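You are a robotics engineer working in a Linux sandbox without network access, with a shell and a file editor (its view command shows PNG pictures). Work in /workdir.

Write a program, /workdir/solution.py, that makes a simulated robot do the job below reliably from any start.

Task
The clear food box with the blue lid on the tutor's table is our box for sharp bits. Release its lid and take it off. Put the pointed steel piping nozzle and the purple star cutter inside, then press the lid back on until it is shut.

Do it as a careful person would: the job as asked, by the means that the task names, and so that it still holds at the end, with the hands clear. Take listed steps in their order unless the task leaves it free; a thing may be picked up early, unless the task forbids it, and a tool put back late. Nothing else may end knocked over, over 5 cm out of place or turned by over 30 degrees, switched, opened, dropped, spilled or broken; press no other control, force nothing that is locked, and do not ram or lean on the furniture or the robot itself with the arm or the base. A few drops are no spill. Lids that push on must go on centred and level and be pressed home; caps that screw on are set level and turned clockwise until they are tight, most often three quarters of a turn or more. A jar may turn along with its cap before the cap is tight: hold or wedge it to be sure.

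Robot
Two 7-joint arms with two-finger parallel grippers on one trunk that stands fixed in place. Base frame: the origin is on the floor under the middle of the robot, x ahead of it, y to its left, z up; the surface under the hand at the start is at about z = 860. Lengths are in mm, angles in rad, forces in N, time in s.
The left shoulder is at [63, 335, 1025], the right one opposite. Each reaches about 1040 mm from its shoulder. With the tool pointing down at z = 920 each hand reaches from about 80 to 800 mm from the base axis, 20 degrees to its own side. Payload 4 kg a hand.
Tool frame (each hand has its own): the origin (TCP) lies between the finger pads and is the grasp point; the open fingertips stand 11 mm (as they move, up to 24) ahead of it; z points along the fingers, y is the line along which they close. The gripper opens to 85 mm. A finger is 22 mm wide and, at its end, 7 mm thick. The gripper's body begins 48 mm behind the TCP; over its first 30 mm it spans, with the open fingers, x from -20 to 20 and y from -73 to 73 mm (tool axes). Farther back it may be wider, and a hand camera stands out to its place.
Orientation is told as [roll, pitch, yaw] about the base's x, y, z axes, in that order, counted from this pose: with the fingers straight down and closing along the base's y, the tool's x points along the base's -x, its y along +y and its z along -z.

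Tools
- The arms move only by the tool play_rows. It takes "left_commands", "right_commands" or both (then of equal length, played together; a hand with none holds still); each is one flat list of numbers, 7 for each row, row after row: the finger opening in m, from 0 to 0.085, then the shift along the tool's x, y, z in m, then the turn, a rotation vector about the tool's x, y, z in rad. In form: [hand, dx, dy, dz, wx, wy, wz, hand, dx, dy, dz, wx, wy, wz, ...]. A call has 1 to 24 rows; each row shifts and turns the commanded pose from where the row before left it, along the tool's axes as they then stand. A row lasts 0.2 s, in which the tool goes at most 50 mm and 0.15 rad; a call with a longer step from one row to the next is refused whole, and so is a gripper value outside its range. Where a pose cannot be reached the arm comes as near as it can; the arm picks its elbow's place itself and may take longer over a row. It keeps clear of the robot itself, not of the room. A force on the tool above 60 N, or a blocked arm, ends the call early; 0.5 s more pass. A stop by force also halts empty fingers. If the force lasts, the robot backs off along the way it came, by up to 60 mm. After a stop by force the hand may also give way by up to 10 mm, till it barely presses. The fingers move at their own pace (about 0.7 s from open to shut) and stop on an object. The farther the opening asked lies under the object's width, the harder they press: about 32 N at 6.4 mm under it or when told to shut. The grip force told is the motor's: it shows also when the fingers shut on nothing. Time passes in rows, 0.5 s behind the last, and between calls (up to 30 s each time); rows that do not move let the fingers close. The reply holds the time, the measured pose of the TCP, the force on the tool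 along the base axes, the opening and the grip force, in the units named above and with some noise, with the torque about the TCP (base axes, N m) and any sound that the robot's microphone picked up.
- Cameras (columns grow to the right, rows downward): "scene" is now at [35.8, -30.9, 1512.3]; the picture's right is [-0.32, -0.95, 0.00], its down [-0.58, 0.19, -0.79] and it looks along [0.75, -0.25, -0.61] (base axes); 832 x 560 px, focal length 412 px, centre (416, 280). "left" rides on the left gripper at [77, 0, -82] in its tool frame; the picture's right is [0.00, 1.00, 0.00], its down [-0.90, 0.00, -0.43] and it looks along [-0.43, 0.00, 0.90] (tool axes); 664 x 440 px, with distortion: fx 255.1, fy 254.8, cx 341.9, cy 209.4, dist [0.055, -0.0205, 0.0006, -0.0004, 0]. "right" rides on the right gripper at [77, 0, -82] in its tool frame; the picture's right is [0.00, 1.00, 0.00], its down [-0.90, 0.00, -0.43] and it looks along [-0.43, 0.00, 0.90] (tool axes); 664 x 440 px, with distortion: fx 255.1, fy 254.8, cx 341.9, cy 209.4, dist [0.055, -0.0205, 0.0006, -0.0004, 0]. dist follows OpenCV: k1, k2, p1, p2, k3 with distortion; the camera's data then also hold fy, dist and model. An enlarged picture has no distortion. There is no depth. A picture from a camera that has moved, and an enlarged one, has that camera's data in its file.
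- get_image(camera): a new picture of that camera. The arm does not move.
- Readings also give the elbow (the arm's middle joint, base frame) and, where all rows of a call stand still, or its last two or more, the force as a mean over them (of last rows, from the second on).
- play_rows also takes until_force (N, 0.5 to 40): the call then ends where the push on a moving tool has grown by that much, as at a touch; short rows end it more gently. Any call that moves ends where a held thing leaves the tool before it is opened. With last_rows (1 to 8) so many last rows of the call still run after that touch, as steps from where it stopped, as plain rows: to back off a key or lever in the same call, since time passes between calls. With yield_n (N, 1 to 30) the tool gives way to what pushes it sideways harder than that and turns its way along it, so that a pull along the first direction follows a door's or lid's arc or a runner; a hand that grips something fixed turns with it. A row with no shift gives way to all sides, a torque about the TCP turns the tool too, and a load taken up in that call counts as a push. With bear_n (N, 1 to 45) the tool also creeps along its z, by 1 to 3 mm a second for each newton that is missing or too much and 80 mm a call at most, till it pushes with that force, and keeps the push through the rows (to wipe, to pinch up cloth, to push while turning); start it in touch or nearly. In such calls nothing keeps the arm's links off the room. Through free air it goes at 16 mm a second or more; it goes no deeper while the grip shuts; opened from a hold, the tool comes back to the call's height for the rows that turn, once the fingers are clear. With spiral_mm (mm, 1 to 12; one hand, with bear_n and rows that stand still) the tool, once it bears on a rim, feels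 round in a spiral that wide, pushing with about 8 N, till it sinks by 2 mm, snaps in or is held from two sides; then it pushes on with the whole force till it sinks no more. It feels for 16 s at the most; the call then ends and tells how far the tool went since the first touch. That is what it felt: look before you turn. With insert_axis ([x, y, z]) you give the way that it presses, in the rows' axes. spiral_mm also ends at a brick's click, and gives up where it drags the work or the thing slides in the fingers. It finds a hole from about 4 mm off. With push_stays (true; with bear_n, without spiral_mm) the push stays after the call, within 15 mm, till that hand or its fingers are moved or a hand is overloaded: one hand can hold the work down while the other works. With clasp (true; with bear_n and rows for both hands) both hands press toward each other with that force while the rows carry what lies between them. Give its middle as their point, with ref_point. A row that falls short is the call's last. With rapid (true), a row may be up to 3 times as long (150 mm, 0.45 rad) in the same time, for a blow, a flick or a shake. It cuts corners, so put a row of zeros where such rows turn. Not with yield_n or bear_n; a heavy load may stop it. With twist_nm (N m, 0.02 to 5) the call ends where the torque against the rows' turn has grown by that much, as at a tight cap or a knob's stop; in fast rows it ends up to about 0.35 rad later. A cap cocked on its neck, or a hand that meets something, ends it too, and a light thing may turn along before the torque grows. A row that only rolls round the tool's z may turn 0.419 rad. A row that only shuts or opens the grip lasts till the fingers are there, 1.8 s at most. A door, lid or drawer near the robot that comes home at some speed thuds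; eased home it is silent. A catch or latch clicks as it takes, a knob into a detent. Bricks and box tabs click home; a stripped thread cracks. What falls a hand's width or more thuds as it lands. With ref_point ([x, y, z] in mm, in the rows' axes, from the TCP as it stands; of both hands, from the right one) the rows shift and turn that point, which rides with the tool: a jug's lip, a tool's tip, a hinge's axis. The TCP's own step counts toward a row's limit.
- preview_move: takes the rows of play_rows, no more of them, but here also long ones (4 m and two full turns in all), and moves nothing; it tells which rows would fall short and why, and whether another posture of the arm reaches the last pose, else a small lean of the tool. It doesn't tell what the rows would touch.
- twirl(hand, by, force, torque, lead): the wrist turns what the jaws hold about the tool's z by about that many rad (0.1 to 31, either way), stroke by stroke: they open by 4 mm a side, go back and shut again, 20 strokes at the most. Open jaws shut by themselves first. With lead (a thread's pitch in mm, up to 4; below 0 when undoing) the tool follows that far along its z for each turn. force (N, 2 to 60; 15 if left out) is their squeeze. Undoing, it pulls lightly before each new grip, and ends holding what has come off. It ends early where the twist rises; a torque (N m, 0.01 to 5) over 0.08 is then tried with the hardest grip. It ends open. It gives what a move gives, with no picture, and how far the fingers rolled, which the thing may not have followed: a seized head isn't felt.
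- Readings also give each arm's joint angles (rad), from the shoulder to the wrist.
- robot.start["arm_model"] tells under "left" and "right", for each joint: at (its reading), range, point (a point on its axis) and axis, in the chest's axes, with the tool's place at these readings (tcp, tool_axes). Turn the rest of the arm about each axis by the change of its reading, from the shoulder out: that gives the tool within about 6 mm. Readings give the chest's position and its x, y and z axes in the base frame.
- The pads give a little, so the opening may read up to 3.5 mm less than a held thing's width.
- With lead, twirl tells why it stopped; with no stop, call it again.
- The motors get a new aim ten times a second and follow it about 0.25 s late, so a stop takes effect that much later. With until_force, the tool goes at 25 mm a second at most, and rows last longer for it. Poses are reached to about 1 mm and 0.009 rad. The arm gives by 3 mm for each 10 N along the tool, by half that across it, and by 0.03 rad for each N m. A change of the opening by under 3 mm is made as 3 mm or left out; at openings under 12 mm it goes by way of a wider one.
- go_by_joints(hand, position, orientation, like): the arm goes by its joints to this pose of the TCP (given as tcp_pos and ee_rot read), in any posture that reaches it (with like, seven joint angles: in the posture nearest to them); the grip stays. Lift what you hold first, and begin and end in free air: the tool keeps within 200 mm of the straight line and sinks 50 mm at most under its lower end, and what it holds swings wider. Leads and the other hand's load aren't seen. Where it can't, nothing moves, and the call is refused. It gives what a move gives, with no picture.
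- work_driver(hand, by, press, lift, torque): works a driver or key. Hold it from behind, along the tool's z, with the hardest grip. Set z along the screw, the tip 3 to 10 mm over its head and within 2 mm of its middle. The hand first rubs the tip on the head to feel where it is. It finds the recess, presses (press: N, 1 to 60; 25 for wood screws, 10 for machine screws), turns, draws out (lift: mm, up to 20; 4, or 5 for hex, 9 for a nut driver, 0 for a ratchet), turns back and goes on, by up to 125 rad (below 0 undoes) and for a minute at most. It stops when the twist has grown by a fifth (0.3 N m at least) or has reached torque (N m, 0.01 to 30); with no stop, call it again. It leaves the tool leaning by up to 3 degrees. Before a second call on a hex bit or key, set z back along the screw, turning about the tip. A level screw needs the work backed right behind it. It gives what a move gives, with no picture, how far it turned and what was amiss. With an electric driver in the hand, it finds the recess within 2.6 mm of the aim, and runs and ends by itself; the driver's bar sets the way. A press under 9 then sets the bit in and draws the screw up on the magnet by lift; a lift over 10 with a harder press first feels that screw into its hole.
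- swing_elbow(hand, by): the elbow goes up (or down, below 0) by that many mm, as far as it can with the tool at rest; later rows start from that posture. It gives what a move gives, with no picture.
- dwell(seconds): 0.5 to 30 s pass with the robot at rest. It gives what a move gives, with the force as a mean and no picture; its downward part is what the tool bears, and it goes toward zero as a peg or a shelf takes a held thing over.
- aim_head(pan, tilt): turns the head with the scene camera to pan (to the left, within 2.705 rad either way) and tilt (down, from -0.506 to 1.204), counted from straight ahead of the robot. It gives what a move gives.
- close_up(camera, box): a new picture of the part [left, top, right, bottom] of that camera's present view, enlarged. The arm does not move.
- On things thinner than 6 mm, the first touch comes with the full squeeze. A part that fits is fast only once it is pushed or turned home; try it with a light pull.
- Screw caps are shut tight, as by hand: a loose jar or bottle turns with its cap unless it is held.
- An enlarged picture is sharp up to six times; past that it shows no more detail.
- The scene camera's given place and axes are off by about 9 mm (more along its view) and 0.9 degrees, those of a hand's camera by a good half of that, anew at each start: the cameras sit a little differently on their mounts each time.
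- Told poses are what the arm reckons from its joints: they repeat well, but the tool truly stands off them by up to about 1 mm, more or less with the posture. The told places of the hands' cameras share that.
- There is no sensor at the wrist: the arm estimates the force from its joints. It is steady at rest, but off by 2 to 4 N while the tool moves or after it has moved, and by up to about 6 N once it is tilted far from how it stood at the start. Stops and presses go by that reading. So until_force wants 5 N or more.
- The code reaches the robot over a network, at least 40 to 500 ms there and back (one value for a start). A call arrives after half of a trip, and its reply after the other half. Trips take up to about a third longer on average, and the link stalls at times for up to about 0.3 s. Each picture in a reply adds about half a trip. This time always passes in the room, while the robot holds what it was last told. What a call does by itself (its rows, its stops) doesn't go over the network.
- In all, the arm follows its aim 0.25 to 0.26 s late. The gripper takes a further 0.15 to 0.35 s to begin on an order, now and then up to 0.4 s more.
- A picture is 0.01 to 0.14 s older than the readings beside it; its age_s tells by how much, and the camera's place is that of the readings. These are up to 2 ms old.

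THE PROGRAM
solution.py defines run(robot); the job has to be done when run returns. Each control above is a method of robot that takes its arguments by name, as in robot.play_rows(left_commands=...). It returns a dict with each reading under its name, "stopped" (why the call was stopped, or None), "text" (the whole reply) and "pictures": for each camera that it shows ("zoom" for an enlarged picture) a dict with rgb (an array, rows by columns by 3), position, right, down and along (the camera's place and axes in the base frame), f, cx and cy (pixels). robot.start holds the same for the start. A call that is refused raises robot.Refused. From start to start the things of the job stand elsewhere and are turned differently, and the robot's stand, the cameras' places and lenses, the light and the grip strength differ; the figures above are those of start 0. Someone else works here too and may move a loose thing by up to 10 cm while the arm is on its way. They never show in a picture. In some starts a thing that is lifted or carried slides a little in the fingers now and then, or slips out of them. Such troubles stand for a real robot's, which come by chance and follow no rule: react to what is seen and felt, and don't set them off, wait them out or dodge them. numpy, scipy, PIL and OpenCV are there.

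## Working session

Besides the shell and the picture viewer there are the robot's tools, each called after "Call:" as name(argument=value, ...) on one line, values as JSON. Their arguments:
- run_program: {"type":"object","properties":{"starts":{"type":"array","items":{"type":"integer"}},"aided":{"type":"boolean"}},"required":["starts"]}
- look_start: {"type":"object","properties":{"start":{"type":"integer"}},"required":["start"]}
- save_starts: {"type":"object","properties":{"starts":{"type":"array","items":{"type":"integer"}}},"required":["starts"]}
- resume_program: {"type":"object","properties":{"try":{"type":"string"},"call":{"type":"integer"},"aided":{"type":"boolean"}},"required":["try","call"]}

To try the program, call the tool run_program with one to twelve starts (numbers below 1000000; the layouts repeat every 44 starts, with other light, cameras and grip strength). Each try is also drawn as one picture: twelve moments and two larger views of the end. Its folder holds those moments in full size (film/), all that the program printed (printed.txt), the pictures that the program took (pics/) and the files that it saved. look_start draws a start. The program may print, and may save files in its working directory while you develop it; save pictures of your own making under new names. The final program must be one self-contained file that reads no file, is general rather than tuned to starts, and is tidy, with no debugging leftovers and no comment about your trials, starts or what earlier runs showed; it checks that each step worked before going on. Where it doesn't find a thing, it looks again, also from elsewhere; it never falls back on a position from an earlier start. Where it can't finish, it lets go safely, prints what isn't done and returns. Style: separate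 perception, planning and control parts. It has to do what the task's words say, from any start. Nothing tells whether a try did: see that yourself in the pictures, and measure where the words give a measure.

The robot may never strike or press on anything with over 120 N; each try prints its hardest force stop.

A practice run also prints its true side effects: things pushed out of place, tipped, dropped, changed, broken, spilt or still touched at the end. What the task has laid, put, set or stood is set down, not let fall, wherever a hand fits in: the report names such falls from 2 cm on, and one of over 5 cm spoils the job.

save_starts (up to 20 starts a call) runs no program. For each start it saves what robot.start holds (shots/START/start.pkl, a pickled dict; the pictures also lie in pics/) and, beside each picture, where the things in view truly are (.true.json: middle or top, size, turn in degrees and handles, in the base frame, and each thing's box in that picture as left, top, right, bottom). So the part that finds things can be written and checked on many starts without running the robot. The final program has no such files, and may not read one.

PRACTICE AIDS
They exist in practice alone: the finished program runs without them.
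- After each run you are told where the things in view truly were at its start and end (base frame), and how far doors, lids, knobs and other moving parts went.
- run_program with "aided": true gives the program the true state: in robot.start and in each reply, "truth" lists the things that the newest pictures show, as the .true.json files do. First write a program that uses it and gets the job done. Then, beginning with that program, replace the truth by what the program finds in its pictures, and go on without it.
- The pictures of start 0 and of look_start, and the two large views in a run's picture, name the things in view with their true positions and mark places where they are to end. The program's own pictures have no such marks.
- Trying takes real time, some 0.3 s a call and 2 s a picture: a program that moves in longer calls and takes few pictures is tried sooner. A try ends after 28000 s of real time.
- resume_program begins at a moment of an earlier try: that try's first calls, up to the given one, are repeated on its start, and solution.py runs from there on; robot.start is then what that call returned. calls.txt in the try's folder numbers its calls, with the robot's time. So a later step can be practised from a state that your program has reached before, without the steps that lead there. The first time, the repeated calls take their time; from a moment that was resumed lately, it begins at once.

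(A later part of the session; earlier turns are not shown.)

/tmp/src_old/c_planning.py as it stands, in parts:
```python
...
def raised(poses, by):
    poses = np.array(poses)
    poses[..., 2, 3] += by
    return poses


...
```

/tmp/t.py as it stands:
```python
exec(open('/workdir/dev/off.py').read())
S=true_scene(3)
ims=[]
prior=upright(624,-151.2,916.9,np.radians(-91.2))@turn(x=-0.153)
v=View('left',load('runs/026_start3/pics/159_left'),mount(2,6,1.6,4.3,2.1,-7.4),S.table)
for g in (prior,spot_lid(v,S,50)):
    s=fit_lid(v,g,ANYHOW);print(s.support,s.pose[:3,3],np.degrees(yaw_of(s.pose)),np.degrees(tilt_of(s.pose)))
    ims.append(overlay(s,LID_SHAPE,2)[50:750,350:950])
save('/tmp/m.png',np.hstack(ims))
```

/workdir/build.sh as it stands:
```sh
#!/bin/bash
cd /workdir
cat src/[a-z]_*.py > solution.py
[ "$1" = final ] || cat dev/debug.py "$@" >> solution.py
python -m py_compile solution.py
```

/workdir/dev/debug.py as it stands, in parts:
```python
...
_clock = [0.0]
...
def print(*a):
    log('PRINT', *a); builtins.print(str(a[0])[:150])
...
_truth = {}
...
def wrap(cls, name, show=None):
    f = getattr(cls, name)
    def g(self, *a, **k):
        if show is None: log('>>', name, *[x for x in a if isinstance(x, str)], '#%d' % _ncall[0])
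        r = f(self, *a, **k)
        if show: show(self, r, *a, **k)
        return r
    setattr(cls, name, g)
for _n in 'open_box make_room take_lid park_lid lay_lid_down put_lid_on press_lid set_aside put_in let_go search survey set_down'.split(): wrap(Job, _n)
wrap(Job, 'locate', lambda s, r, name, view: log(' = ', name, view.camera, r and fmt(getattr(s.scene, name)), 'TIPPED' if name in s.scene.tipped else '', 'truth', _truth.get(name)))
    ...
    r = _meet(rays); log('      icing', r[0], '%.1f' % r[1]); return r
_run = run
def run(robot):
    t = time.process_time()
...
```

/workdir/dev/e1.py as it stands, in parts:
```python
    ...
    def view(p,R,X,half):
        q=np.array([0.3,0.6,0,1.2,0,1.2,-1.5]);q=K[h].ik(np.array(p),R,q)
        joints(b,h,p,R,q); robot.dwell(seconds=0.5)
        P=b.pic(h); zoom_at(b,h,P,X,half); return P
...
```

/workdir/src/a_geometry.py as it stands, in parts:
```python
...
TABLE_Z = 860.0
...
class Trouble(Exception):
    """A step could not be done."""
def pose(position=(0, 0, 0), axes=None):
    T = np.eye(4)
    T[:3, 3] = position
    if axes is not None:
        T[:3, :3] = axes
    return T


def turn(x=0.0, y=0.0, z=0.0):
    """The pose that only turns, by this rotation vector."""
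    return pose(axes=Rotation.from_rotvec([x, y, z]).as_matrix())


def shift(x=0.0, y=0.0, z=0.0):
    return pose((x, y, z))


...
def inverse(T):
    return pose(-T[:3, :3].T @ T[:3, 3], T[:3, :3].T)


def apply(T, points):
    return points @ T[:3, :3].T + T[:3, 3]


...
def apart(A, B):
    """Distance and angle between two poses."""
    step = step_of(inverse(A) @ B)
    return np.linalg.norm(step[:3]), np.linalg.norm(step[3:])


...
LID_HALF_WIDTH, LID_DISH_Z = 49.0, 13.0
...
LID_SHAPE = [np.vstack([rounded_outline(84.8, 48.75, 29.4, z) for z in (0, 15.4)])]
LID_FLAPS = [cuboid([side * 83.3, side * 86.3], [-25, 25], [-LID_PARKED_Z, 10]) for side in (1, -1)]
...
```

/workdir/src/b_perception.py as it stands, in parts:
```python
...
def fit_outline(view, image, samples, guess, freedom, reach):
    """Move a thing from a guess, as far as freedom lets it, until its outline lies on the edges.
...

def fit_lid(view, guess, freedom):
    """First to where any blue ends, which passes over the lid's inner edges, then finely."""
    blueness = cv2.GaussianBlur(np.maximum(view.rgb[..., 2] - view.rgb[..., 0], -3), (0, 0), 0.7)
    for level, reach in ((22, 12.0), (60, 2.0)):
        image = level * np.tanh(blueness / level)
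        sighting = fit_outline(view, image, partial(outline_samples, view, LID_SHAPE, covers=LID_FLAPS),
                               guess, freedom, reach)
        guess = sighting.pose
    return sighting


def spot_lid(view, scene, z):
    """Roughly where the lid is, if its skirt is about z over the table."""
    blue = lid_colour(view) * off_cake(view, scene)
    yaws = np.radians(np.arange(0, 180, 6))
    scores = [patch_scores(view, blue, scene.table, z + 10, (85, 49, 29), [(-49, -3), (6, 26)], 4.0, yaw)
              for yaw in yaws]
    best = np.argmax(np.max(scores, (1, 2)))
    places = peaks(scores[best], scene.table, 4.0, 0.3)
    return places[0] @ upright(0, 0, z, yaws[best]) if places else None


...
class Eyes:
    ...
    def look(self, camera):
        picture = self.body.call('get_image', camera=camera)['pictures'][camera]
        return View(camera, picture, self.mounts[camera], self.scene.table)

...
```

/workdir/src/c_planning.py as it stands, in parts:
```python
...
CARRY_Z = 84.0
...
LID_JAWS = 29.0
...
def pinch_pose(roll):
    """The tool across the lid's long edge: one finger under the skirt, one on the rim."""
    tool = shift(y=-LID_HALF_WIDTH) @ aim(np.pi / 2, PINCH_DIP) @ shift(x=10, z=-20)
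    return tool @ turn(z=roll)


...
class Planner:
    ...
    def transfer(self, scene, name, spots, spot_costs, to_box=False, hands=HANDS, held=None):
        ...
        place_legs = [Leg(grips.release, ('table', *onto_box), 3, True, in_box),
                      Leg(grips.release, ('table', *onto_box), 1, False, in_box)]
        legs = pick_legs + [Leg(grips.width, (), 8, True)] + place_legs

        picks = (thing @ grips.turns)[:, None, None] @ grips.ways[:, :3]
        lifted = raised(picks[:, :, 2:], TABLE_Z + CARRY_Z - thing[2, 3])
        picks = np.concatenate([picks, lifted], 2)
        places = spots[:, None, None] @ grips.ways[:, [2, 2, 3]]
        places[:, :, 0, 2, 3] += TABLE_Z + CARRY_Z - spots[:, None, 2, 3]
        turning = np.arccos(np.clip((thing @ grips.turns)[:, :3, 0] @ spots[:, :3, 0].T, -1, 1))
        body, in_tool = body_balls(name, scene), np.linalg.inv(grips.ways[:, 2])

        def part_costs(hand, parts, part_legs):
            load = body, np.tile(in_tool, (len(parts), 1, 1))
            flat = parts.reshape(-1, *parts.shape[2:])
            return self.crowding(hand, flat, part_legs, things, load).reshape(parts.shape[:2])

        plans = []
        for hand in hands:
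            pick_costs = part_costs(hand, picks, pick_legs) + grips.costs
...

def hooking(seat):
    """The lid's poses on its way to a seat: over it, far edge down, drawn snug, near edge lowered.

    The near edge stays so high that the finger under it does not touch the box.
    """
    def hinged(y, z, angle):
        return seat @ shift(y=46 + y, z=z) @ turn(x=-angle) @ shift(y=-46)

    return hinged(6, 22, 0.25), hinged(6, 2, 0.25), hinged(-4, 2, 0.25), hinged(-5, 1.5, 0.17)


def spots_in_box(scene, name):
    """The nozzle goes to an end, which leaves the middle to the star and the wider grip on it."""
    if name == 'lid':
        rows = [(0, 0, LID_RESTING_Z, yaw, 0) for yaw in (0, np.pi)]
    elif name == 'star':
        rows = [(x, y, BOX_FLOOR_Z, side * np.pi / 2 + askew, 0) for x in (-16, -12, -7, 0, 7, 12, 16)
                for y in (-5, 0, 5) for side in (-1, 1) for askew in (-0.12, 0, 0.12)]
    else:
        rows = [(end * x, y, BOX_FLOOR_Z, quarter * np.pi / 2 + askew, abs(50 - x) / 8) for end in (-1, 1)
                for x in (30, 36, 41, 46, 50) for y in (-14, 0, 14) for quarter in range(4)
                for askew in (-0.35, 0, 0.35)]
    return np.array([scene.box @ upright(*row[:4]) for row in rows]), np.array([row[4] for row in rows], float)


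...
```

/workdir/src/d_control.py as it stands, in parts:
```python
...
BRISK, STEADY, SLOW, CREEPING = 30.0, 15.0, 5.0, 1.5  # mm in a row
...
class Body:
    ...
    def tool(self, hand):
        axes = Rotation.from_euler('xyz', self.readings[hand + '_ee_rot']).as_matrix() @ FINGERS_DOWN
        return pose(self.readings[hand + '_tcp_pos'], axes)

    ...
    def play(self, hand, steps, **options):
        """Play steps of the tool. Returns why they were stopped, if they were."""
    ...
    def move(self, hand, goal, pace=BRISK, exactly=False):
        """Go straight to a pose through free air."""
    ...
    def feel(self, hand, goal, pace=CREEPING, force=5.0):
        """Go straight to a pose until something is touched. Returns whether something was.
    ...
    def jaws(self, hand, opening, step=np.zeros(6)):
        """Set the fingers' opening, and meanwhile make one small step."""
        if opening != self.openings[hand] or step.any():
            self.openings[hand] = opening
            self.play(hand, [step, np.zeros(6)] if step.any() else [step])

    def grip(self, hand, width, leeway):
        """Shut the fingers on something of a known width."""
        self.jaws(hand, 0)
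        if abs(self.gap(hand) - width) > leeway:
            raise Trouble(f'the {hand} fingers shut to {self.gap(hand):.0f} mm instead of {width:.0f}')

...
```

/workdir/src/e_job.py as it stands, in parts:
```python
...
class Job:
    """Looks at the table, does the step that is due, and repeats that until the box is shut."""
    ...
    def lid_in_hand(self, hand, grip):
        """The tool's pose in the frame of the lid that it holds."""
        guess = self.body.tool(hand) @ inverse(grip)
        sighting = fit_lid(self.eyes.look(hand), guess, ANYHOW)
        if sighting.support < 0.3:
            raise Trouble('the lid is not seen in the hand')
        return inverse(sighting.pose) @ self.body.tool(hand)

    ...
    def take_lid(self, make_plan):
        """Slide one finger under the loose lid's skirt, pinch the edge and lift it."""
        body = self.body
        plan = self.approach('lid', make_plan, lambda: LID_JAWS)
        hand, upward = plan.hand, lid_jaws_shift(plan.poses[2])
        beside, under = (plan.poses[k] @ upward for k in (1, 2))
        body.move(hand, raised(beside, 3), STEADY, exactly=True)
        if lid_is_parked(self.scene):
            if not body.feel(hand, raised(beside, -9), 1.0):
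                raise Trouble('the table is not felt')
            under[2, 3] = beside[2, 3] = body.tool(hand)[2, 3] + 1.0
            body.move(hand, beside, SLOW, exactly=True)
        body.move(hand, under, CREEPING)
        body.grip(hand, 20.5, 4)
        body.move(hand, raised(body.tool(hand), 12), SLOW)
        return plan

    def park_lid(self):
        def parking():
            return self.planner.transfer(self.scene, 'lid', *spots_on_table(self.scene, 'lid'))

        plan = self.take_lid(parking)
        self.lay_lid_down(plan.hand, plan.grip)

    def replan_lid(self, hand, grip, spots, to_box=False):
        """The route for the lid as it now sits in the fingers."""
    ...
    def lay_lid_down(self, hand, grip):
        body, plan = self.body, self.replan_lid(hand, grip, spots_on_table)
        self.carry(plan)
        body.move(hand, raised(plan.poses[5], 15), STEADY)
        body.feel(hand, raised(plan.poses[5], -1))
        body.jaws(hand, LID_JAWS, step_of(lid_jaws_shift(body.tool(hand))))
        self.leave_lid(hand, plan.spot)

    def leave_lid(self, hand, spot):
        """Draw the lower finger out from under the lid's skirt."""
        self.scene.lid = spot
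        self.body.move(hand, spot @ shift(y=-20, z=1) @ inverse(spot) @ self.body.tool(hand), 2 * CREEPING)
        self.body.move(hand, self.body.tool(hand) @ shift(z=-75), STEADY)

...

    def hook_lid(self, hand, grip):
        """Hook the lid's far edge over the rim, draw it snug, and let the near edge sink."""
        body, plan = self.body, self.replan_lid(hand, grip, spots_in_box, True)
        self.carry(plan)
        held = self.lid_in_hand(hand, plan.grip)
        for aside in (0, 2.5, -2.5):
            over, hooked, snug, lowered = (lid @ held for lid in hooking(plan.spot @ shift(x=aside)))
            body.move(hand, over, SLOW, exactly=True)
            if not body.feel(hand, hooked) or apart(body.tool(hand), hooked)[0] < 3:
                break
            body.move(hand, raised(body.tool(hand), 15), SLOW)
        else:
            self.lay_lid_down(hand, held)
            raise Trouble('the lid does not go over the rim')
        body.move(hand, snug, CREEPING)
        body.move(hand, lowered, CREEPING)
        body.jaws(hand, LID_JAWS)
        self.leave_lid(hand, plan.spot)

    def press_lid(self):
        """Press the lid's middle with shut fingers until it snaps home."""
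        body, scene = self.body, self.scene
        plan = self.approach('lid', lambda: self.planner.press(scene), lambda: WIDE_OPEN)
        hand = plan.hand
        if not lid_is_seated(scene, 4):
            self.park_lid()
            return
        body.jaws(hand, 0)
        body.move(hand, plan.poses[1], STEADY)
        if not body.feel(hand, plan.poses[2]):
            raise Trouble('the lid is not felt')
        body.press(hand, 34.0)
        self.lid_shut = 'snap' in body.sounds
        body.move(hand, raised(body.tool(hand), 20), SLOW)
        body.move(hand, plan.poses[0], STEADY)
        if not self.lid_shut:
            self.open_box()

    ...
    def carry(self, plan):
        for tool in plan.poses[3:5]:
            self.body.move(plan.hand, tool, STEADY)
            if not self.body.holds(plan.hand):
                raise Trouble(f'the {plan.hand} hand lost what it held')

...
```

View /tmp/m.png

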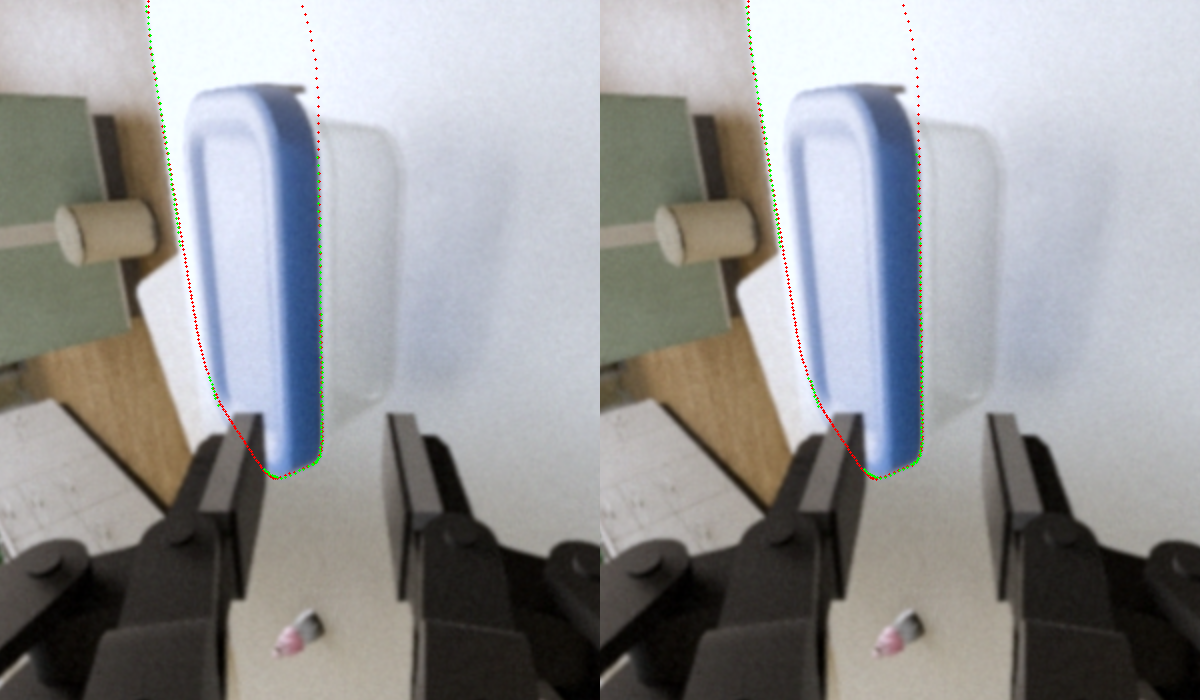

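```bash
cd /workdir && python - <<'E'
p='src/c_planning.py'; s=open(p).read()
a=s.index("def hooking(seat):"); b=s.index("def spots_in_box")
s=s[:a]+'''def hooking(seat):
    """The lid's poses on its way to a seat: over it, near edge down, pushed snug, level, seated.

    The lid has next to no play. It keeps pushing the box a little, which centres the box under it.
    """
    def hinged(y, z, angle):
        return seat @ shift(y=y - 46, z=z) @ turn(x=angle) @ shift(y=46)

    return (hinged(-8, 31, 0.27), hinged(-8, 1.5, 0.27), hinged(2, 1.5, 0.27),
            hinged(7, 2.5, -0.02), hinged(8, 0, -0.02))


def under_skirt(lid, tool):
    """The pose in which the open jaws' lower finger lies under the skirt, as low as a table lets it."""
    place = np.sign(apply(inverse(lid), tool[:3, 3])[1]) * (LID_HALF_WIDTH + 3.5)
    return pose(apply(lid, np.array([0, place, 20.5])), tool[:3, :3])


'''+s[b:]
s=s.replace("shift(x=10, z=-20)","shift(x=10, z=-18.5)")
s=s.replace('''        places[:, :, 0, 2, 3] += TABLE_Z + CARRY_Z - spots[:, None, 2, 3]
''','''        places[:, :, 0, 2, 3] += TABLE_Z + CARRY_Z - spots[:, None, 2, 3]
        if onto_box:
            places[:, :, 0] = hooking(spots)[0][:, None] @ grips.ways[:, 2]
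''')
open(p,'w').write(s)

p='src/e_job.py'; s=open(p).read()
a=s.index("        hand, upward = plan.hand"); b=s.index("        body.grip(hand, 20.5, 4)\n        body.move(hand, raised(body.tool(hand), 12)")
s=s[:a]+'''        hand, under = plan.hand, under_skirt(self.scene.lid, plan.poses[2])
        beside = plan.poses[1] @ inverse(plan.poses[2]) @ under
        body.move(hand, raised(beside, 2), STEADY, exactly=True)
        body.move(hand, raised(beside, -2), CREEPING)
        body.move(hand, under, CREEPING)
'''+s[b:]
a=s.index("    def hook_lid(self"); b=s.index("    def press_lid(self")
s=s[:a]+'''    def hook_lid(self, hand, grip):
        """Hook the lid's near edge over the rim, push it snug, and lower the far edge."""
        body, plan = self.body, self.replan_lid(hand, grip, spots_in_box, True)
        self.carry(plan)
        held = self.lid_in_hand(hand, plan.grip)
        for aside in (0, 2.5, -2.5):
            over, hooked, snug, level, seated = (lid @ held for lid in hooking(plan.spot @ shift(x=aside)))
            body.move(hand, raised(over, -10), SLOW, exactly=True)
            if not body.feel(hand, hooked) or apart(body.tool(hand), hooked)[0] < 3:
                break
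            body.move(hand, raised(body.tool(hand), 10), SLOW)
        else:
            self.lay_lid_down(hand, held)
            raise Trouble('the lid does not go over the rim')
        body.move(hand, snug, CREEPING)
        body.move(hand, level, CREEPING)
        body.feel(hand, seated)
        body.jaws(hand, LID_JAWS)
        self.leave_lid(hand, seated @ inverse(held))

'''+s[b:]
open(p,'w').write(s)

p='src/b_perception.py'; s=open(p).read()
a=s.index("def fit_lid(view"); b=s.index("def spot_lid")
s=s[:a]+'''def fit_lid(view, guess, freedom):
    """Glare may pale the lid and the table may look bluish, so the rough fit is tried three ways."""
    blueness = cv2.GaussianBlur(np.maximum(view.rgb[..., 2] - view.rgb[..., 0], -3), (0, 0), 0.7)
    pale, deep = (level * np.tanh(blueness / level) for level in (22, 60))
    samples = partial(outline_samples, view, LID_SHAPE, covers=LID_FLAPS)
    roughs = [fit_outline(view, image, samples, guess, freedom, reach).pose
              for image, reach in ((pale, 12.0), (deep, 12.0), (pale, 4.0))]
    return max((fit_outline(view, deep, samples, rough, freedom, 2.0) for rough in roughs),
               key=lambda sighting: sighting.support)


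'''+s[b:]
open(p,'w').write(s)

p='dev/debug.py'; s=open(p).read()
s=s.replace("_run = run\n",'''import pickle, copy
_meta = []
def _record(kind, eyes, view, **kw):
    sc = eyes.scene
    _meta.append(dict(kind=kind, camera=view.camera, told=view.told, f=view.f, mount=eyes.mounts[view.camera], scene=dict(vars(sc)), truth=copy.deepcopy(_truth), t=_clock[0], **kw))
    pickle.dump(_meta, open('meta.pkl', 'wb'))
for _n in ('lid', 'box', 'star', 'icing'):
    def _mk(_n, f):
        def g(self, view, *a):
            _record(_n, self, view, args=a); return f(self, view, *a)
        return g
    setattr(Eyes, _n, _mk(_n, getattr(Eyes, _n)))
_run = run
''')
s=s.replace("def g(self, *a, **k):\n        if show is None","def g(self, *a, **k):\n        if show is None").replace("'open_box make_room","'hook_lid open_box make_room")
open(p,'w').write(s)
E
python /tmp/t.py
cat > /tmp/exp.py <<'E'
_n=[0]
def press_lid(self):
    scene,body=self.scene,self.body
    _n[0]+=1
    if _n[0]>4: self.lid_shut=True; return
    self.park_lid()
Job.press_lid=press_lid
_leave=Job.leave_lid
def leave(self,hand,spot):
    _leave(self,hand,spot)
    if spot[2,3]>900:
        self.eyes.look(hand); builtins.print(_n[0],_truth['box'][:2],_truth['lid'][:3])
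Job.leave_lid=leave
def put_in(self,name): self.boxed.add(name)
Job.put_in=put_in
ATTEMPTS=13
E
./build.sh /tmp/exp.py
```

```text
0.6299559471365639 [ 619.19 -155.81  926.56] -95.74777265635475 7.737641244641203
0.6123348017621145 [ 618.94 -156.02  926.71] 84.26352095817312 7.790490244946188
```

Call:
run_program(starts=[7,3], aided=true)

```text
start 7: the program ran to its end; ended at 700 s after 400 calls; force stops 0; side effects: none; picture: runs/029_start7/film.png
truly, at the start (base frame, mm): food box middle [663.0, 30.0, 890.0], turned 90.0 degrees; used piping nozzle middle [387.0, 168.0, 881.0], turned 98.0 degrees; star cookie cutter middle [554.0, -207.0, 870.0], turned -24.0 degrees; right tutor socket switch middle [272.0, 127.0, 931.0], turned to -7.0 degrees (shut -7.0, open 7.0); left tutor socket switch middle [272.0, 83.0, 931.0], turned to -7.0 degrees (shut -7.0, open 7.0); plain cookie middle [443.0, -120.0, 864.0], turned 90.0 degrees; lid middle [663.0, 30.0, 919.0], turned 90.0 degrees
truly, at the end (base frame, mm): food box middle [705.0, 239.0, 890.0], turned 102.0 degrees; used piping nozzle middle [387.0, 168.0, 881.0], turned 98.0 degrees; star cookie cutter middle [554.0, -207.0, 870.0], turned -24.0 degrees; lid middle [705.0, 239.0, 919.0], turned 102.0 degrees; two-tier marbled cake middle [525.0, 485.0, 991.0], turned 90.0 degrees; right tutor socket switch middle [272.0, 127.0, 931.0], turned to -7.0 degrees (shut -7.0, open 7.0); left tutor socket switch middle [272.0, 83.0, 931.0], turned to -7.0 degrees (shut -7.0, open 7.0); plain cookie middle [443.0, -120.0, 864.0], turned 90.0 degrees
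truly, parts that move: right tutor socket switch turns from -7 (shut) to 7 (open) degrees: -7 at the start, -7 to -7 on the way, -7 at the end; left tutor socket switch turns from -7 (shut) to 7 (open) degrees: -7 at the start, -7 to -7 on the way, -7 at the end
Trouble: the left hand was stopped (stopped in row 2 (left hand): the arm was blocked; the commanded pose is now the measured one).
Trouble: the right hand was stopped (stopped in row 2 (right hand): the arm was blocked (hand on something outside); the commanded pose is now the mea
Trouble: the right hand was stopped (stopped in row 2 (right hand): the arm was blocked (hand on something outside); the commanded pose is now the mea
Trouble: the right hand was stopped (stopped in row 2 (right hand): the arm was blocked; the commanded pose is now the measured one).
Trouble: the right hand was stopped (stopped in row 2 (right hand): the arm was blocked; the commanded pose is now the measured one).
Trouble: the right hand was stopped (stopped in row 2 (right hand): the arm was blocked (hand on something outside); the commanded pose is now the mea
Trouble: the right hand was stopped (stopped in row 2 (right hand): the arm was blocked (hand on something outside); the commanded pose is now the mea
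Trouble: the right hand was stopped (stopped in row 2 (right hand): the arm was blocked (hand on something outside); the commanded pose is now the mea
Trouble: the right hand was stopped (stopped in row 2 (right hand): the arm was blocked (hand on something outside); the commanded pose is now the mea
Trouble: the right hand was stopped (stopped in row 2 (right hand): the arm was blocked (hand on something outside); the commanded pose is now the mea
Trouble: the right hand was stopped (stopped in row 2 (right hand): the arm was blocked (hand on something outside); the commanded pose is now the mea
Trouble: the right hand was stopped (stopped in row 2 (right hand): the arm was blocked (hand on something outside); the commanded pose is now the mea
Trouble: the right hand was stopped (stopped in row 2 (right hand): the arm was blocked (hand on something outside); the commanded pose is now the mea
Not done: the nozzle is not in the box, the star is not in the box, the lid is not shut.

start 3: the program ran to its end; ended at 485 s after 328 calls; force stops 8, the hardest at 62 N; side effects: none; picture: runs/029_start3/film.png
truly, at the start (base frame, mm): food box middle [630.0, -152.0, 890.0], turned 90.0 degrees; used piping nozzle middle [665.0, 157.0, 881.0], turned 55.0 degrees; star cookie cutter middle [427.0, -219.0, 870.0], turned -2.0 degrees; left tutor socket switch middle [272.0, 83.0, 931.0], turned to -7.0 degrees (shut -7.0, open 7.0); right tutor socket switch middle [272.0, 127.0, 931.0], turned to -7.0 degrees (shut -7.0, open 7.0); plain cookie middle [410.0, -302.0, 864.0], turned 90.0 degrees; lid middle [630.0, -152.0, 919.0], turned 90.0 degrees
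truly, at the end (base frame, mm): food box middle [517.0, 37.0, 890.0], turned 139.0 degrees; used piping nozzle middle [665.0, 157.0, 881.0], turned 55.0 degrees; star cookie cutter middle [427.0, -219.0, 870.0], turned -2.0 degrees
truly, parts that move: left tutor socket switch turns from -7 (shut) to 7 (open) degrees: -7 at the start, -7 to -7 on the way, -7 at the end; right tutor socket switch turns from -7 (shut) to 7 (open) degrees: -7 at the start, -7 to -7 on the way, -7 at the end
Trouble: the left hand was stopped (stopped in row 2 (left hand): the force on the tool passed its limit at 60 N (the readings are from after the stop
Trouble: the left hand was stopped (stopped in row 2 (left hand): the force on the tool passed its limit at 61 N (the readings are from after the stop
Trouble: the left hand was stopped (stopped in row 2 (left hand): the force on the tool passed its limit at 62 N (the readings are from after the stop
Trouble: the left hand was stopped (stopped in row 2 (left hand): the force on the tool passed its limit at 61 N (the readings are from after the stop
Trouble: the left hand was stopped (stopped in row 2 (left hand): the force on the tool passed its limit at 61 N (the readings are from after the stop
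Trouble: the left hand was stopped (stopped in row 2 (left hand): the force on the tool passed its limit at 61 N (the readings are from after the stop
Trouble: the left hand was stopped (stopped in row 2 (left hand): the force on the tool passed its limit at 61 N (the readings are from after the stop
Trouble: the left hand was stopped (stopped in row 2 (left hand): the force on the tool passed its limit at 61 N (the readings are from after the stop
Trouble: go_by_joints was refused (it found no way there; nothing moved).
Trouble: go_by_joints was refused (it found no way there; nothing moved).
Trouble: go_by_joints was refused (it found no way there; nothing moved).
Trouble: go_by_joints was refused (it found no way there; nothing moved).
Trouble: go_by_joints was refused (it found no way there; nothing moved).
Not done: the nozzle is not in the box, the star is not in the box, the lid is not shut.
```

```bash
cd /workdir; ls; ls runs | tail -20; grep -v 'go_b\|fit ' runs/029_start7/log.txt | cut -c1-170 | head -120
```

```text
__pycache__
build.sh
dev
pics
runs
shots
solution.py
src
start0
020_start6
021_start0
021_start6
022_start1
022_start2
022_start3
022_start5
022_start7
022_start8
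023_start7
024_start7
025_start7
026_start2
026_start3
026_start7
026_start8
027_start2
028_start2
029_start3
029_start7
  18.8 >> survey #5
  18.8  =  lid scene (658.5 34.6 911.0 y89.4 t0.0)  truth None
  27.2  -  plan left cost 0.7 None [0.5, 0.59, -0.0, 1.02, 0.07, 1.27, -1.35] [0.5, 0.59, -0.0, 1.02, 0.07, 1.28, -1.36]
  28.1    #10 play l 1  [619.5, 45.1, 1066.5] [0.246, 0.115, -2.295] F [1.6, -0.5, 0.7] gap 85.0  
  33.8    #13 play l 19  [620.9, 45.2, 1064.4] [-0.243, 0.118, 1.77] F [1.0, -0.6, 1.6] gap 85.0  
  36.4    #16 play l 3  [638.7, 38.9, 992.3] [-0.246, 0.125, 1.759] F [0.5, 0.1, 0.5] gap 85.0  
  41.7    #18 play l 19  [639.4, 40.3, 993.3] [0.239, 0.117, -2.284] F [1.1, -0.6, -0.3] gap 85.0  
  52.4  -  plan right cost 0.8 None [0.41, 0.75, -0.5, 0.8, 0.46, 1.42, 0.6] [0.42, 0.74, -0.48, 0.8, 0.45, 1.41, 0.6]
  53.3    #23 play r 1  [626.1, 19.5, 1066.3] [0.237, 0.122, -1.765] F [-0.7, -0.8, -2.7] gap 85.0  
  59.0    #26 play r 19  [623.9, 20.4, 1065.2] [-0.246, 0.122, 2.283] F [-0.3, 0.8, -2.1] gap 85.0  
  61.5    #29 play r 3  [644.8, 25.4, 993.6] [-0.243, 0.124, 2.295] F [-0.1, 0.5, -3.0] gap 85.0  
  66.9    #31 play r 19  [645.5, 25.4, 993.5] [0.241, 0.122, -1.766] F [-0.7, -1.2, -3.1] gap 85.0  
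  74.1 >> survey #38
  74.1  =  lid scene (662.0 31.5 911.0 y90.2 t0.0)  truth ([663.0, 30.0, 919.0], 90.0, 0, 67)
  74.1  =  nozzle scene (382.6 167.4 860.0 y0.0 t0.0)  truth ([387.0, 168.0, 881.0], 98.0, 0, 74)
  74.1  =  star scene (551.4 -205.6 860.0 y48.7 t0.0)  truth ([554.0, -207.0, 870.0], -24.0, 0, 74)
  74.1 >> open_box #42
  85.0  -  plan right cost 0.3 (662.0 31.5 860.0 y90.2 t0.0) [-0.09, 0.96, -0.0, 1.2, -1.14, 1.4, 2.15] [-0.12, 0.97, -0.06, 1.2, -1.1, 1.37, 2.14]
  85.0  =  lid right (661.7 32.1 911.0 y90.3 t0.0)  truth ([663.0, 30.0, 919.0], 90.0, 0, 85)
  87.8    #46 play r 4  [661.5, -86.6, 909.7] [0.0, 1.124, -1.56] F [3.0, 1.1, -3.5] gap 85.0  
  88.7    #47 play r 1  [662.8, -87.8, 911.4] [0.002, 1.114, -1.567] F [2.6, 1.1, -3.8] gap 85.0  
  92.3    #48 play r 14  [662.3, -28.3, 882.5] [0.0, 1.124, -1.567] F [3.6, 0.9, -3.2] gap 85.0  
  94.1    #49 play r 1  [662.3, -28.5, 882.9] [0.0, 1.124, -1.567] F [3.5, 0.7, -3.5] gap 77.3  
  95.8    #50 play l 1  [358.3, 579.4, 1221.5] [0.0, 0.143, -2.44] F [0.4, -0.9, 0.2] gap 40.2  
 102.5  -  plan left cost 0.4 None [0.93, 0.46, -0.0, 2.05, 1.65, 0.73, -0.77] [0.92, 0.46, -0.02, 2.04, 1.66, 0.74, -0.77]
 102.5  =  lid left (664.2 31.6 911.0 y89.5 t0.0)  truth ([662.0, 31.0, 919.0], 90.0, 0, 102)
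 105.0    #55 play l 3  [568.5, 33.6, 954.7] [-0.972, -0.002, 1.562] F [2.3, -1.7, -0.7] gap 40.2  
 105.9    #56 play l 1  [568.3, 31.7, 956.5] [-0.972, 0.0, 1.561] F [2.2, -2.2, 1.2] gap 40.2  
 108.6    #57 play l 10  [606.0, 32.0, 929.5] [-0.965, 0.0, 1.562] F [3.6, -2.6, 0.0] gap 40.2  
 110.1    #58 play l 1  [605.6, 32.4, 929.2] [-0.965, 0.0, 1.562] F [2.3, -1.8, 1.6] gap 20.3  
 114.2    #59 play l 17 {'until_force': 25.0} [605.8, 32.0, 949.3] [-0.953, -0.007, 1.555] F [0.6, -3.7, -12.0] gap 21.3  ['heard: pop']
 116.8    #60 play r 1  [664.2, -26.1, 893.9] [-0.007, 1.131, -1.569] F [1.9, 1.6, -3.2] gap 85.0  
 120.1    #61 play r 13  [660.6, -90.0, 899.0] [0.0, 1.113, -1.573] F [3.2, 0.9, -3.9] gap 85.0  
 121.4    #62 play r 3  [661.4, -86.2, 910.8] [0.019, 1.122, -1.544] F [1.3, 1.5, -4.5] gap 85.0  
 123.1    #63 play r 4  [663.0, -105.9, 953.8] [-0.005, 1.122, -1.567] F [4.7, 0.5, -2.5] gap 85.0  
 130.1 >> lay_lid_down left #64
 130.1  =  in hand [-0.1  1.5 -0.2 -0.4  1.6  1.1] (665.6 31.3 933.7 y-89.6 t1.6) ([663.0, 30.0, 942.0], 90.0, 1, 130)
 131.8    #66 play l 1  [605.7, 32.2, 964.0] [-0.963, 0.005, 1.56] F [3.0, -2.4, -1.7] gap 20.6  
 135.1    #67 play l 13  [608.6, 221.0, 962.8] [-0.986, 0.028, 1.906] F [1.1, -1.2, 0.0] gap 20.6  
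 136.6    #68 play l 4  [611.9, 221.0, 927.5] [-1.028, 0.039, 1.915] F [-3.2, -1.1, 35.8] gap 20.6  ['heard: snap']
 138.2    #69 play l 2  [615.3, 221.3, 926.7] [-1.046, 0.026, 1.917] F [3.4, -2.1, 2.2] gap 20.3 STOP stopped in row 2 (left hand): the arm was blocked; the commanded pos
 138.2 PRINT Trouble: the left hand was stopped (stopped in row 2 (left hand): the arm was blocked; the commanded pose is now the measured one).
 138.2 >> let_go #69
 139.4    #70 play l 24 {'until_force': 5.0} [615.7, 221.6, 927.0] [-1.049, 0.024, 1.916] F [2.9, -2.3, 0.8] gap 20.3 STOP stopped in row 2 (left hand): the force on the 
 140.6    #71 play l 24 {'until_force': 5.0} [615.0, 221.7, 927.0] [-1.052, 0.023, 1.918] F [1.8, -2.9, 1.3] gap 20.3 STOP stopped in row 2 (left hand): the force on the 
 141.9    #72 play l 1  [614.9, 221.7, 926.7] [-1.04, 0.026, 1.918] F [2.4, -1.6, 1.9] gap 28.7  ['stops so far: 1']
 145.5    #73 play l 14  [562.1, 203.8, 959.0] [-1.04, 0.026, 1.918] F [1.7, -1.2, -0.3] gap 28.7  ['stops so far: 1']
 146.8    #74 play l 3  [562.0, 203.6, 989.7] [-1.04, 0.028, 1.918] F [3.0, -0.6, -0.7] gap 28.7  ['stops so far: 1']
 157.4 >> survey #78
 157.4  =  lid scene (666.1 242.8 910.7 y-68.2 t0.2)  truth ([667.0, 240.0, 919.0], 112.0, 0, 149)
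 157.4  =  nozzle scene (382.6 167.4 860.0 y0.0 t0.0)  truth ([387.0, 168.0, 881.0], 98.0, 0, 157)
 157.4  =  star scene (551.4 -205.6 860.0 y48.7 t0.0)  truth ([554.0, -207.0, 870.0], -24.0, 0, 157)
 157.4 >> park_lid #82
 157.4 >> take_lid #82
 163.3    #83 play r 1  [358.0, -579.3, 1221.2] [-0.002, 0.143, 2.445] F [0.4, -0.2, -2.9] gap 28.7  ['stops so far: 1']
 171.1  -  plan right cost 0.7 (666.0 240.4 870.0 y-68.2 t0.0) [0.75, 0.72, -0.5, 1.65, 1.76, 0.82, -0.42] [0.76, 0.71, -0.48, 1.64, 1.75, 0.81, -0.42]
 171.1  =  lid right (668.7 243.1 910.6 y-69.2 t0.6)  truth ([667.0, 240.0, 919.0], 112.0, 0, 171)
 174.2    #88 play r 6  [601.4, 217.3, 934.2] [0.979, -0.007, -1.204] F [-0.1, 0.2, -0.9] gap 28.7  ['stops so far: 1']
 175.8    #89 play r 1  [600.4, 218.2, 934.5] [0.979, -0.007, -1.203] F [0.3, 0.6, -1.3] gap 28.7  ['stops so far: 1']
 177.2    #90 play r 3  [600.2, 217.2, 930.4] [0.978, -0.015, -1.211] F [0.9, 0.5, -1.5] gap 28.7  ['stops so far: 1']
 180.7    #91 play r 14  [619.7, 224.4, 930.2] [0.972, -0.005, -1.204] F [-0.1, 0.0, -1.3] gap 28.7  ['stops so far: 1']
 182.2    #92 play r 1  [619.8, 224.5, 931.5] [0.981, -0.005, -1.204] F [1.3, 0.2, 0.9] gap 20.3  ['stops so far: 1']
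 183.6    #93 play r 3  [619.8, 224.4, 942.0] [0.97, -0.005, -1.204] F [-0.1, -1.3, -2.4] gap 20.3  ['stops so far: 1']
 183.6 >> lay_lid_down right #93
 183.6  =  in hand [-0.2 -3.3 -0.7 -3.8 -0.1 -0. ] (671.3 244.4 922.6 y-69.0 t3.9) ([671.0, 242.0, 931.0], 111.0, 4, 184)
 185.5    #95 play r 2  [619.3, 224.4, 964.0] [0.97, -0.005, -1.204] F [-0.1, -0.3, -4.6] gap 20.3  ['stops so far: 1']
 186.6    #96 play r 2  [647.9, 220.2, 959.8] [1.04, 0.0, -1.206] F [0.0, 0.4, -2.5] gap 20.3  ['stops so far: 1']
 188.2    #97 play r 4  [650.6, 220.9, 925.8] [1.073, 0.005, -1.208] F [-4.5, -5.2, 20.7] gap 20.3  ['stops so far: 1']
 189.9    #98 play r 2  [652.0, 221.8, 926.0] [1.079, 0.005, -1.208] F [-0.1, -2.1, -0.4] gap 20.3 STOP stopped in row 2 (right hand): the arm was blocked (hand on someth
 189.9 PRINT Trouble: the right hand was stopped (stopped in row 2 (right hand): the arm was blocked (hand on something outside); the commanded pose is now the measured o
 189.9 >> let_go #98
 191.2    #99 play r 24 {'until_force': 5.0} [652.0, 221.9, 925.9] [1.083, 0.005, -1.206] F [0.0, -2.0, -0.6] gap 20.3 STOP stopped in row 3 (right hand): the force on th
 192.4    #100 play r 24 {'until_force': 5.0} [652.0, 221.9, 925.9] [1.08, 0.006, -1.209] F [-0.4, -2.9, 0.5] gap 20.3 STOP stopped in row 3 (right hand): the force on th
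 193.7    #101 play r 1  [652.0, 221.9, 925.7] [1.08, 0.006, -1.209] F [0.0, -2.6, -0.8] gap 28.7  ['stops so far: 2']
 197.1    #102 play r 13  [598.3, 201.7, 956.8] [1.08, 0.006, -1.208] F [2.1, -1.6, -2.2] gap 28.7  ['stops so far: 2']
 198.5    #103 play r 3  [598.8, 201.5, 987.0] [1.08, 0.006, -1.209] F [0.5, 0.1, -2.6] gap 28.7  ['stops so far: 2']
 206.5 >> survey #105
 206.5  =  lid scene (703.0 241.5 911.2 y-69.2 t0.2)  truth ([705.0, 239.0, 919.0], 111.0, 0, 198)
 206.5  =  nozzle scene (382.6 167.4 860.0 y0.0 t0.0)  truth ([387.0, 168.0, 881.0], 98.0, 0, 206)
 206.5  =  star scene (551.4 -205.6 860.0 y48.7 t0.0)  truth ([554.0, -207.0, 870.0], -24.0, 0, 206)
 206.5 >> park_lid #109
 206.5 >> take_lid #109
 211.9    #110 play r 1  [358.5, -579.3, 1220.8] [0.0, 0.143, 2.442] F [0.4, -1.2, -2.2] gap 28.7  ['stops so far: 2']
 219.0  -  plan right cost 0.7 (701.0 240.4 870.0 y-69.2 t0.0) [0.71, 0.76, -0.5, 1.56, 1.74, 0.79, -0.35] [0.72, 0.75, -0.48, 1.56, 1.73, 0.78, -0.35]
 219.0  =  lid right (706.0 241.8 910.6 y-70.4 t0.7)  truth ([705.0, 239.0, 919.0], 111.0, 0, 219)
 222.1    #115 play r 6  [637.6, 217.8, 934.8] [0.978, -0.014, -1.225] F [0.1, -0.4, -1.3] gap 28.7  ['stops so far: 2']
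 223.0    #116 play r 1  [637.4, 217.6, 934.6] [0.977, -0.012, -1.224] F [0.4, -0.3, -1.6] gap 28.7  ['stops so far: 2']
 224.3    #117 play r 3  [637.9, 217.4, 930.4] [0.974, -0.005, -1.23] F [-0.2, 0.4, -2.2] gap 28.7  ['stops so far: 2']
 227.9    #118 play r 14  [656.3, 223.9, 930.6] [0.974, -0.005, -1.23] F [0.4, -1.5, -2.0] gap 29.0  ['stops so far: 2']
 229.2    #119 play r 1  [656.5, 224.0, 930.8] [0.979, -0.012, -1.232] F [-0.2, -0.9, -0.8] gap 20.3  ['stops so far: 2']
 230.5    #120 play r 3  [656.5, 224.1, 942.0] [0.975, -0.013, -1.23] F [0.1, -0.6, -2.7] gap 20.3  ['stops so far: 2']
 230.5 >> lay_lid_down right #120
 230.5  =  in hand [-0.1 -3.1 -0.4 -3.5  0.4  1. ] (709.0 242.6 923.1 y-69.5 t3.3) ([709.0, 240.0, 932.0], 111.0, 3, 230)
 232.3    #122 play r 2  [655.7, 224.2, 964.1] [0.975, -0.013, -1.23] F [-0.5, -0.2, -4.0] gap 20.3  ['stops so far: 2']
 233.3    #123 play r 1  [647.9, 221.6, 960.0] [1.033, 0.002, -1.234] F [0.6, -1.8, -2.5] gap 20.3  ['stops so far: 2']
 234.8    #124 play r 4  [649.8, 222.2, 926.1] [1.072, -0.005, -1.234] F [-3.1, -6.1, 20.3] gap 20.3  ['stops so far: 2']
 236.4    #125 play r 2  [650.9, 222.9, 926.2] [1.075, -0.002, -1.232] F [-0.7, -2.7, -0.2] gap 20.3 STOP stopped in row 2 (right hand): the arm was blocked (hand on some
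 236.4 PRINT Trouble: the right hand was stopped (stopped in row 2 (right hand): the arm was blocked (hand on something outside); the commanded pose is now the measured o
 236.4 >> let_go #125
 237.7    #126 play r 24 {'until_force': 5.0} [650.8, 222.9, 926.1] [1.081, -0.002, -1.234] F [0.1, -2.9, -0.5] gap 20.3 STOP stopped in row 3 (right hand): the force on 
 238.9    #127 play r 24 {'until_force': 5.0} [650.5, 223.0, 926.1] [1.081, -0.004, -1.234] F [-0.1, -2.3, -0.4] gap 20.3 STOP stopped in row 3 (right hand): the force on
 240.2    #128 play r 1  [651.4, 223.0, 925.8] [1.072, 0.0, -1.234] F [-0.3, -2.1, -2.0] gap 28.7  ['stops so far: 3']
 243.8    #129 play r 14  [597.1, 204.7, 957.2] [1.072, 0.0, -1.234] F [1.0, -1.0, -2.6] gap 28.7  ['stops so far: 3']
 244.9    #130 play r 2  [597.3, 204.2, 986.7] [1.072, 0.0, -1.234] F [0.1, -0.6, -2.0] gap 28.7  ['stops so far: 3']
 252.0 >> survey #132
 252.0  =  lid scene (703.6 241.8 910.5 y-69.8 t0.1)  truth ([704.0, 239.0, 919.0], 110.0, 0, 245)
 252.0  =  nozzle scene (382.6 167.4 860.0 y0.0 t0.0)  truth ([387.0, 168.0, 881.0], 98.0, 0, 252)
 252.0  =  star scene (551.4 -205.6 860.0 y48.7 t0.0)  truth ([554.0, -207.0, 870.0], -24.0, 0, 252)
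 252.0 >> park_lid #136
 252.0 >> take_lid #136
 256.8    #137 play r 1  [358.2, -579.6, 1221.2] [0.002, 0.143, 2.445] F [-0.1, -1.0, -2.8] gap 28.7  ['stops so far: 3']
 263.7  -  plan right cost 0.7 (701.0 240.4 870.0 y-69.8 t0.0) [0.72, 0.76, -0.5, 1.55, 1.73, 0.8, -0.34] [0.74, 0.75, -0.46, 1.55, 1.71, 0.78, -0.35]
 263.7  =  lid right (705.8 241.6 910.7 y-70.3 t0.6)  truth ([704.0, 239.0, 919.0], 110.0, 0, 264)
 266.8    #142 play r 6  [638.2, 217.3, 935.3] [0.977, -0.007, -1.223] F [-0.5, -1.5, -2.4] gap 28.7  ['stops so far: 3']
 267.6    #143 play r 1  [636.7, 218.3, 934.4] [0.977, -0.005, -1.231] F [0.5, -1.4, -1.8] gap 28.7  ['stops so far: 3']
 268.9    #144 play r 3  [637.7, 216.7, 930.8] [0.977, -0.007, -1.231] F [1.0, 0.4, -1.1] gap 28.7  ['stops so far: 3']
 272.4    #145 play r 14  [656.8, 223.6, 930.6] [0.986, -0.009, -1.224] F [1.1, -0.3, -1.2] gap 28.7  ['stops so far: 3']
 273.9    #146 play r 1  [656.6, 223.6, 930.7] [0.986, -0.009, -1.224] F [0.9, -0.6, -1.1] gap 20.3  ['stops so far: 3']
 275.3    #147 play r 3  [656.8, 224.4, 942.9] [0.985, -0.009, -1.223] F [0.3, -0.2, -3.1] gap 20.3  ['stops so far: 3']
 275.3 >> lay_lid_down right #147
```

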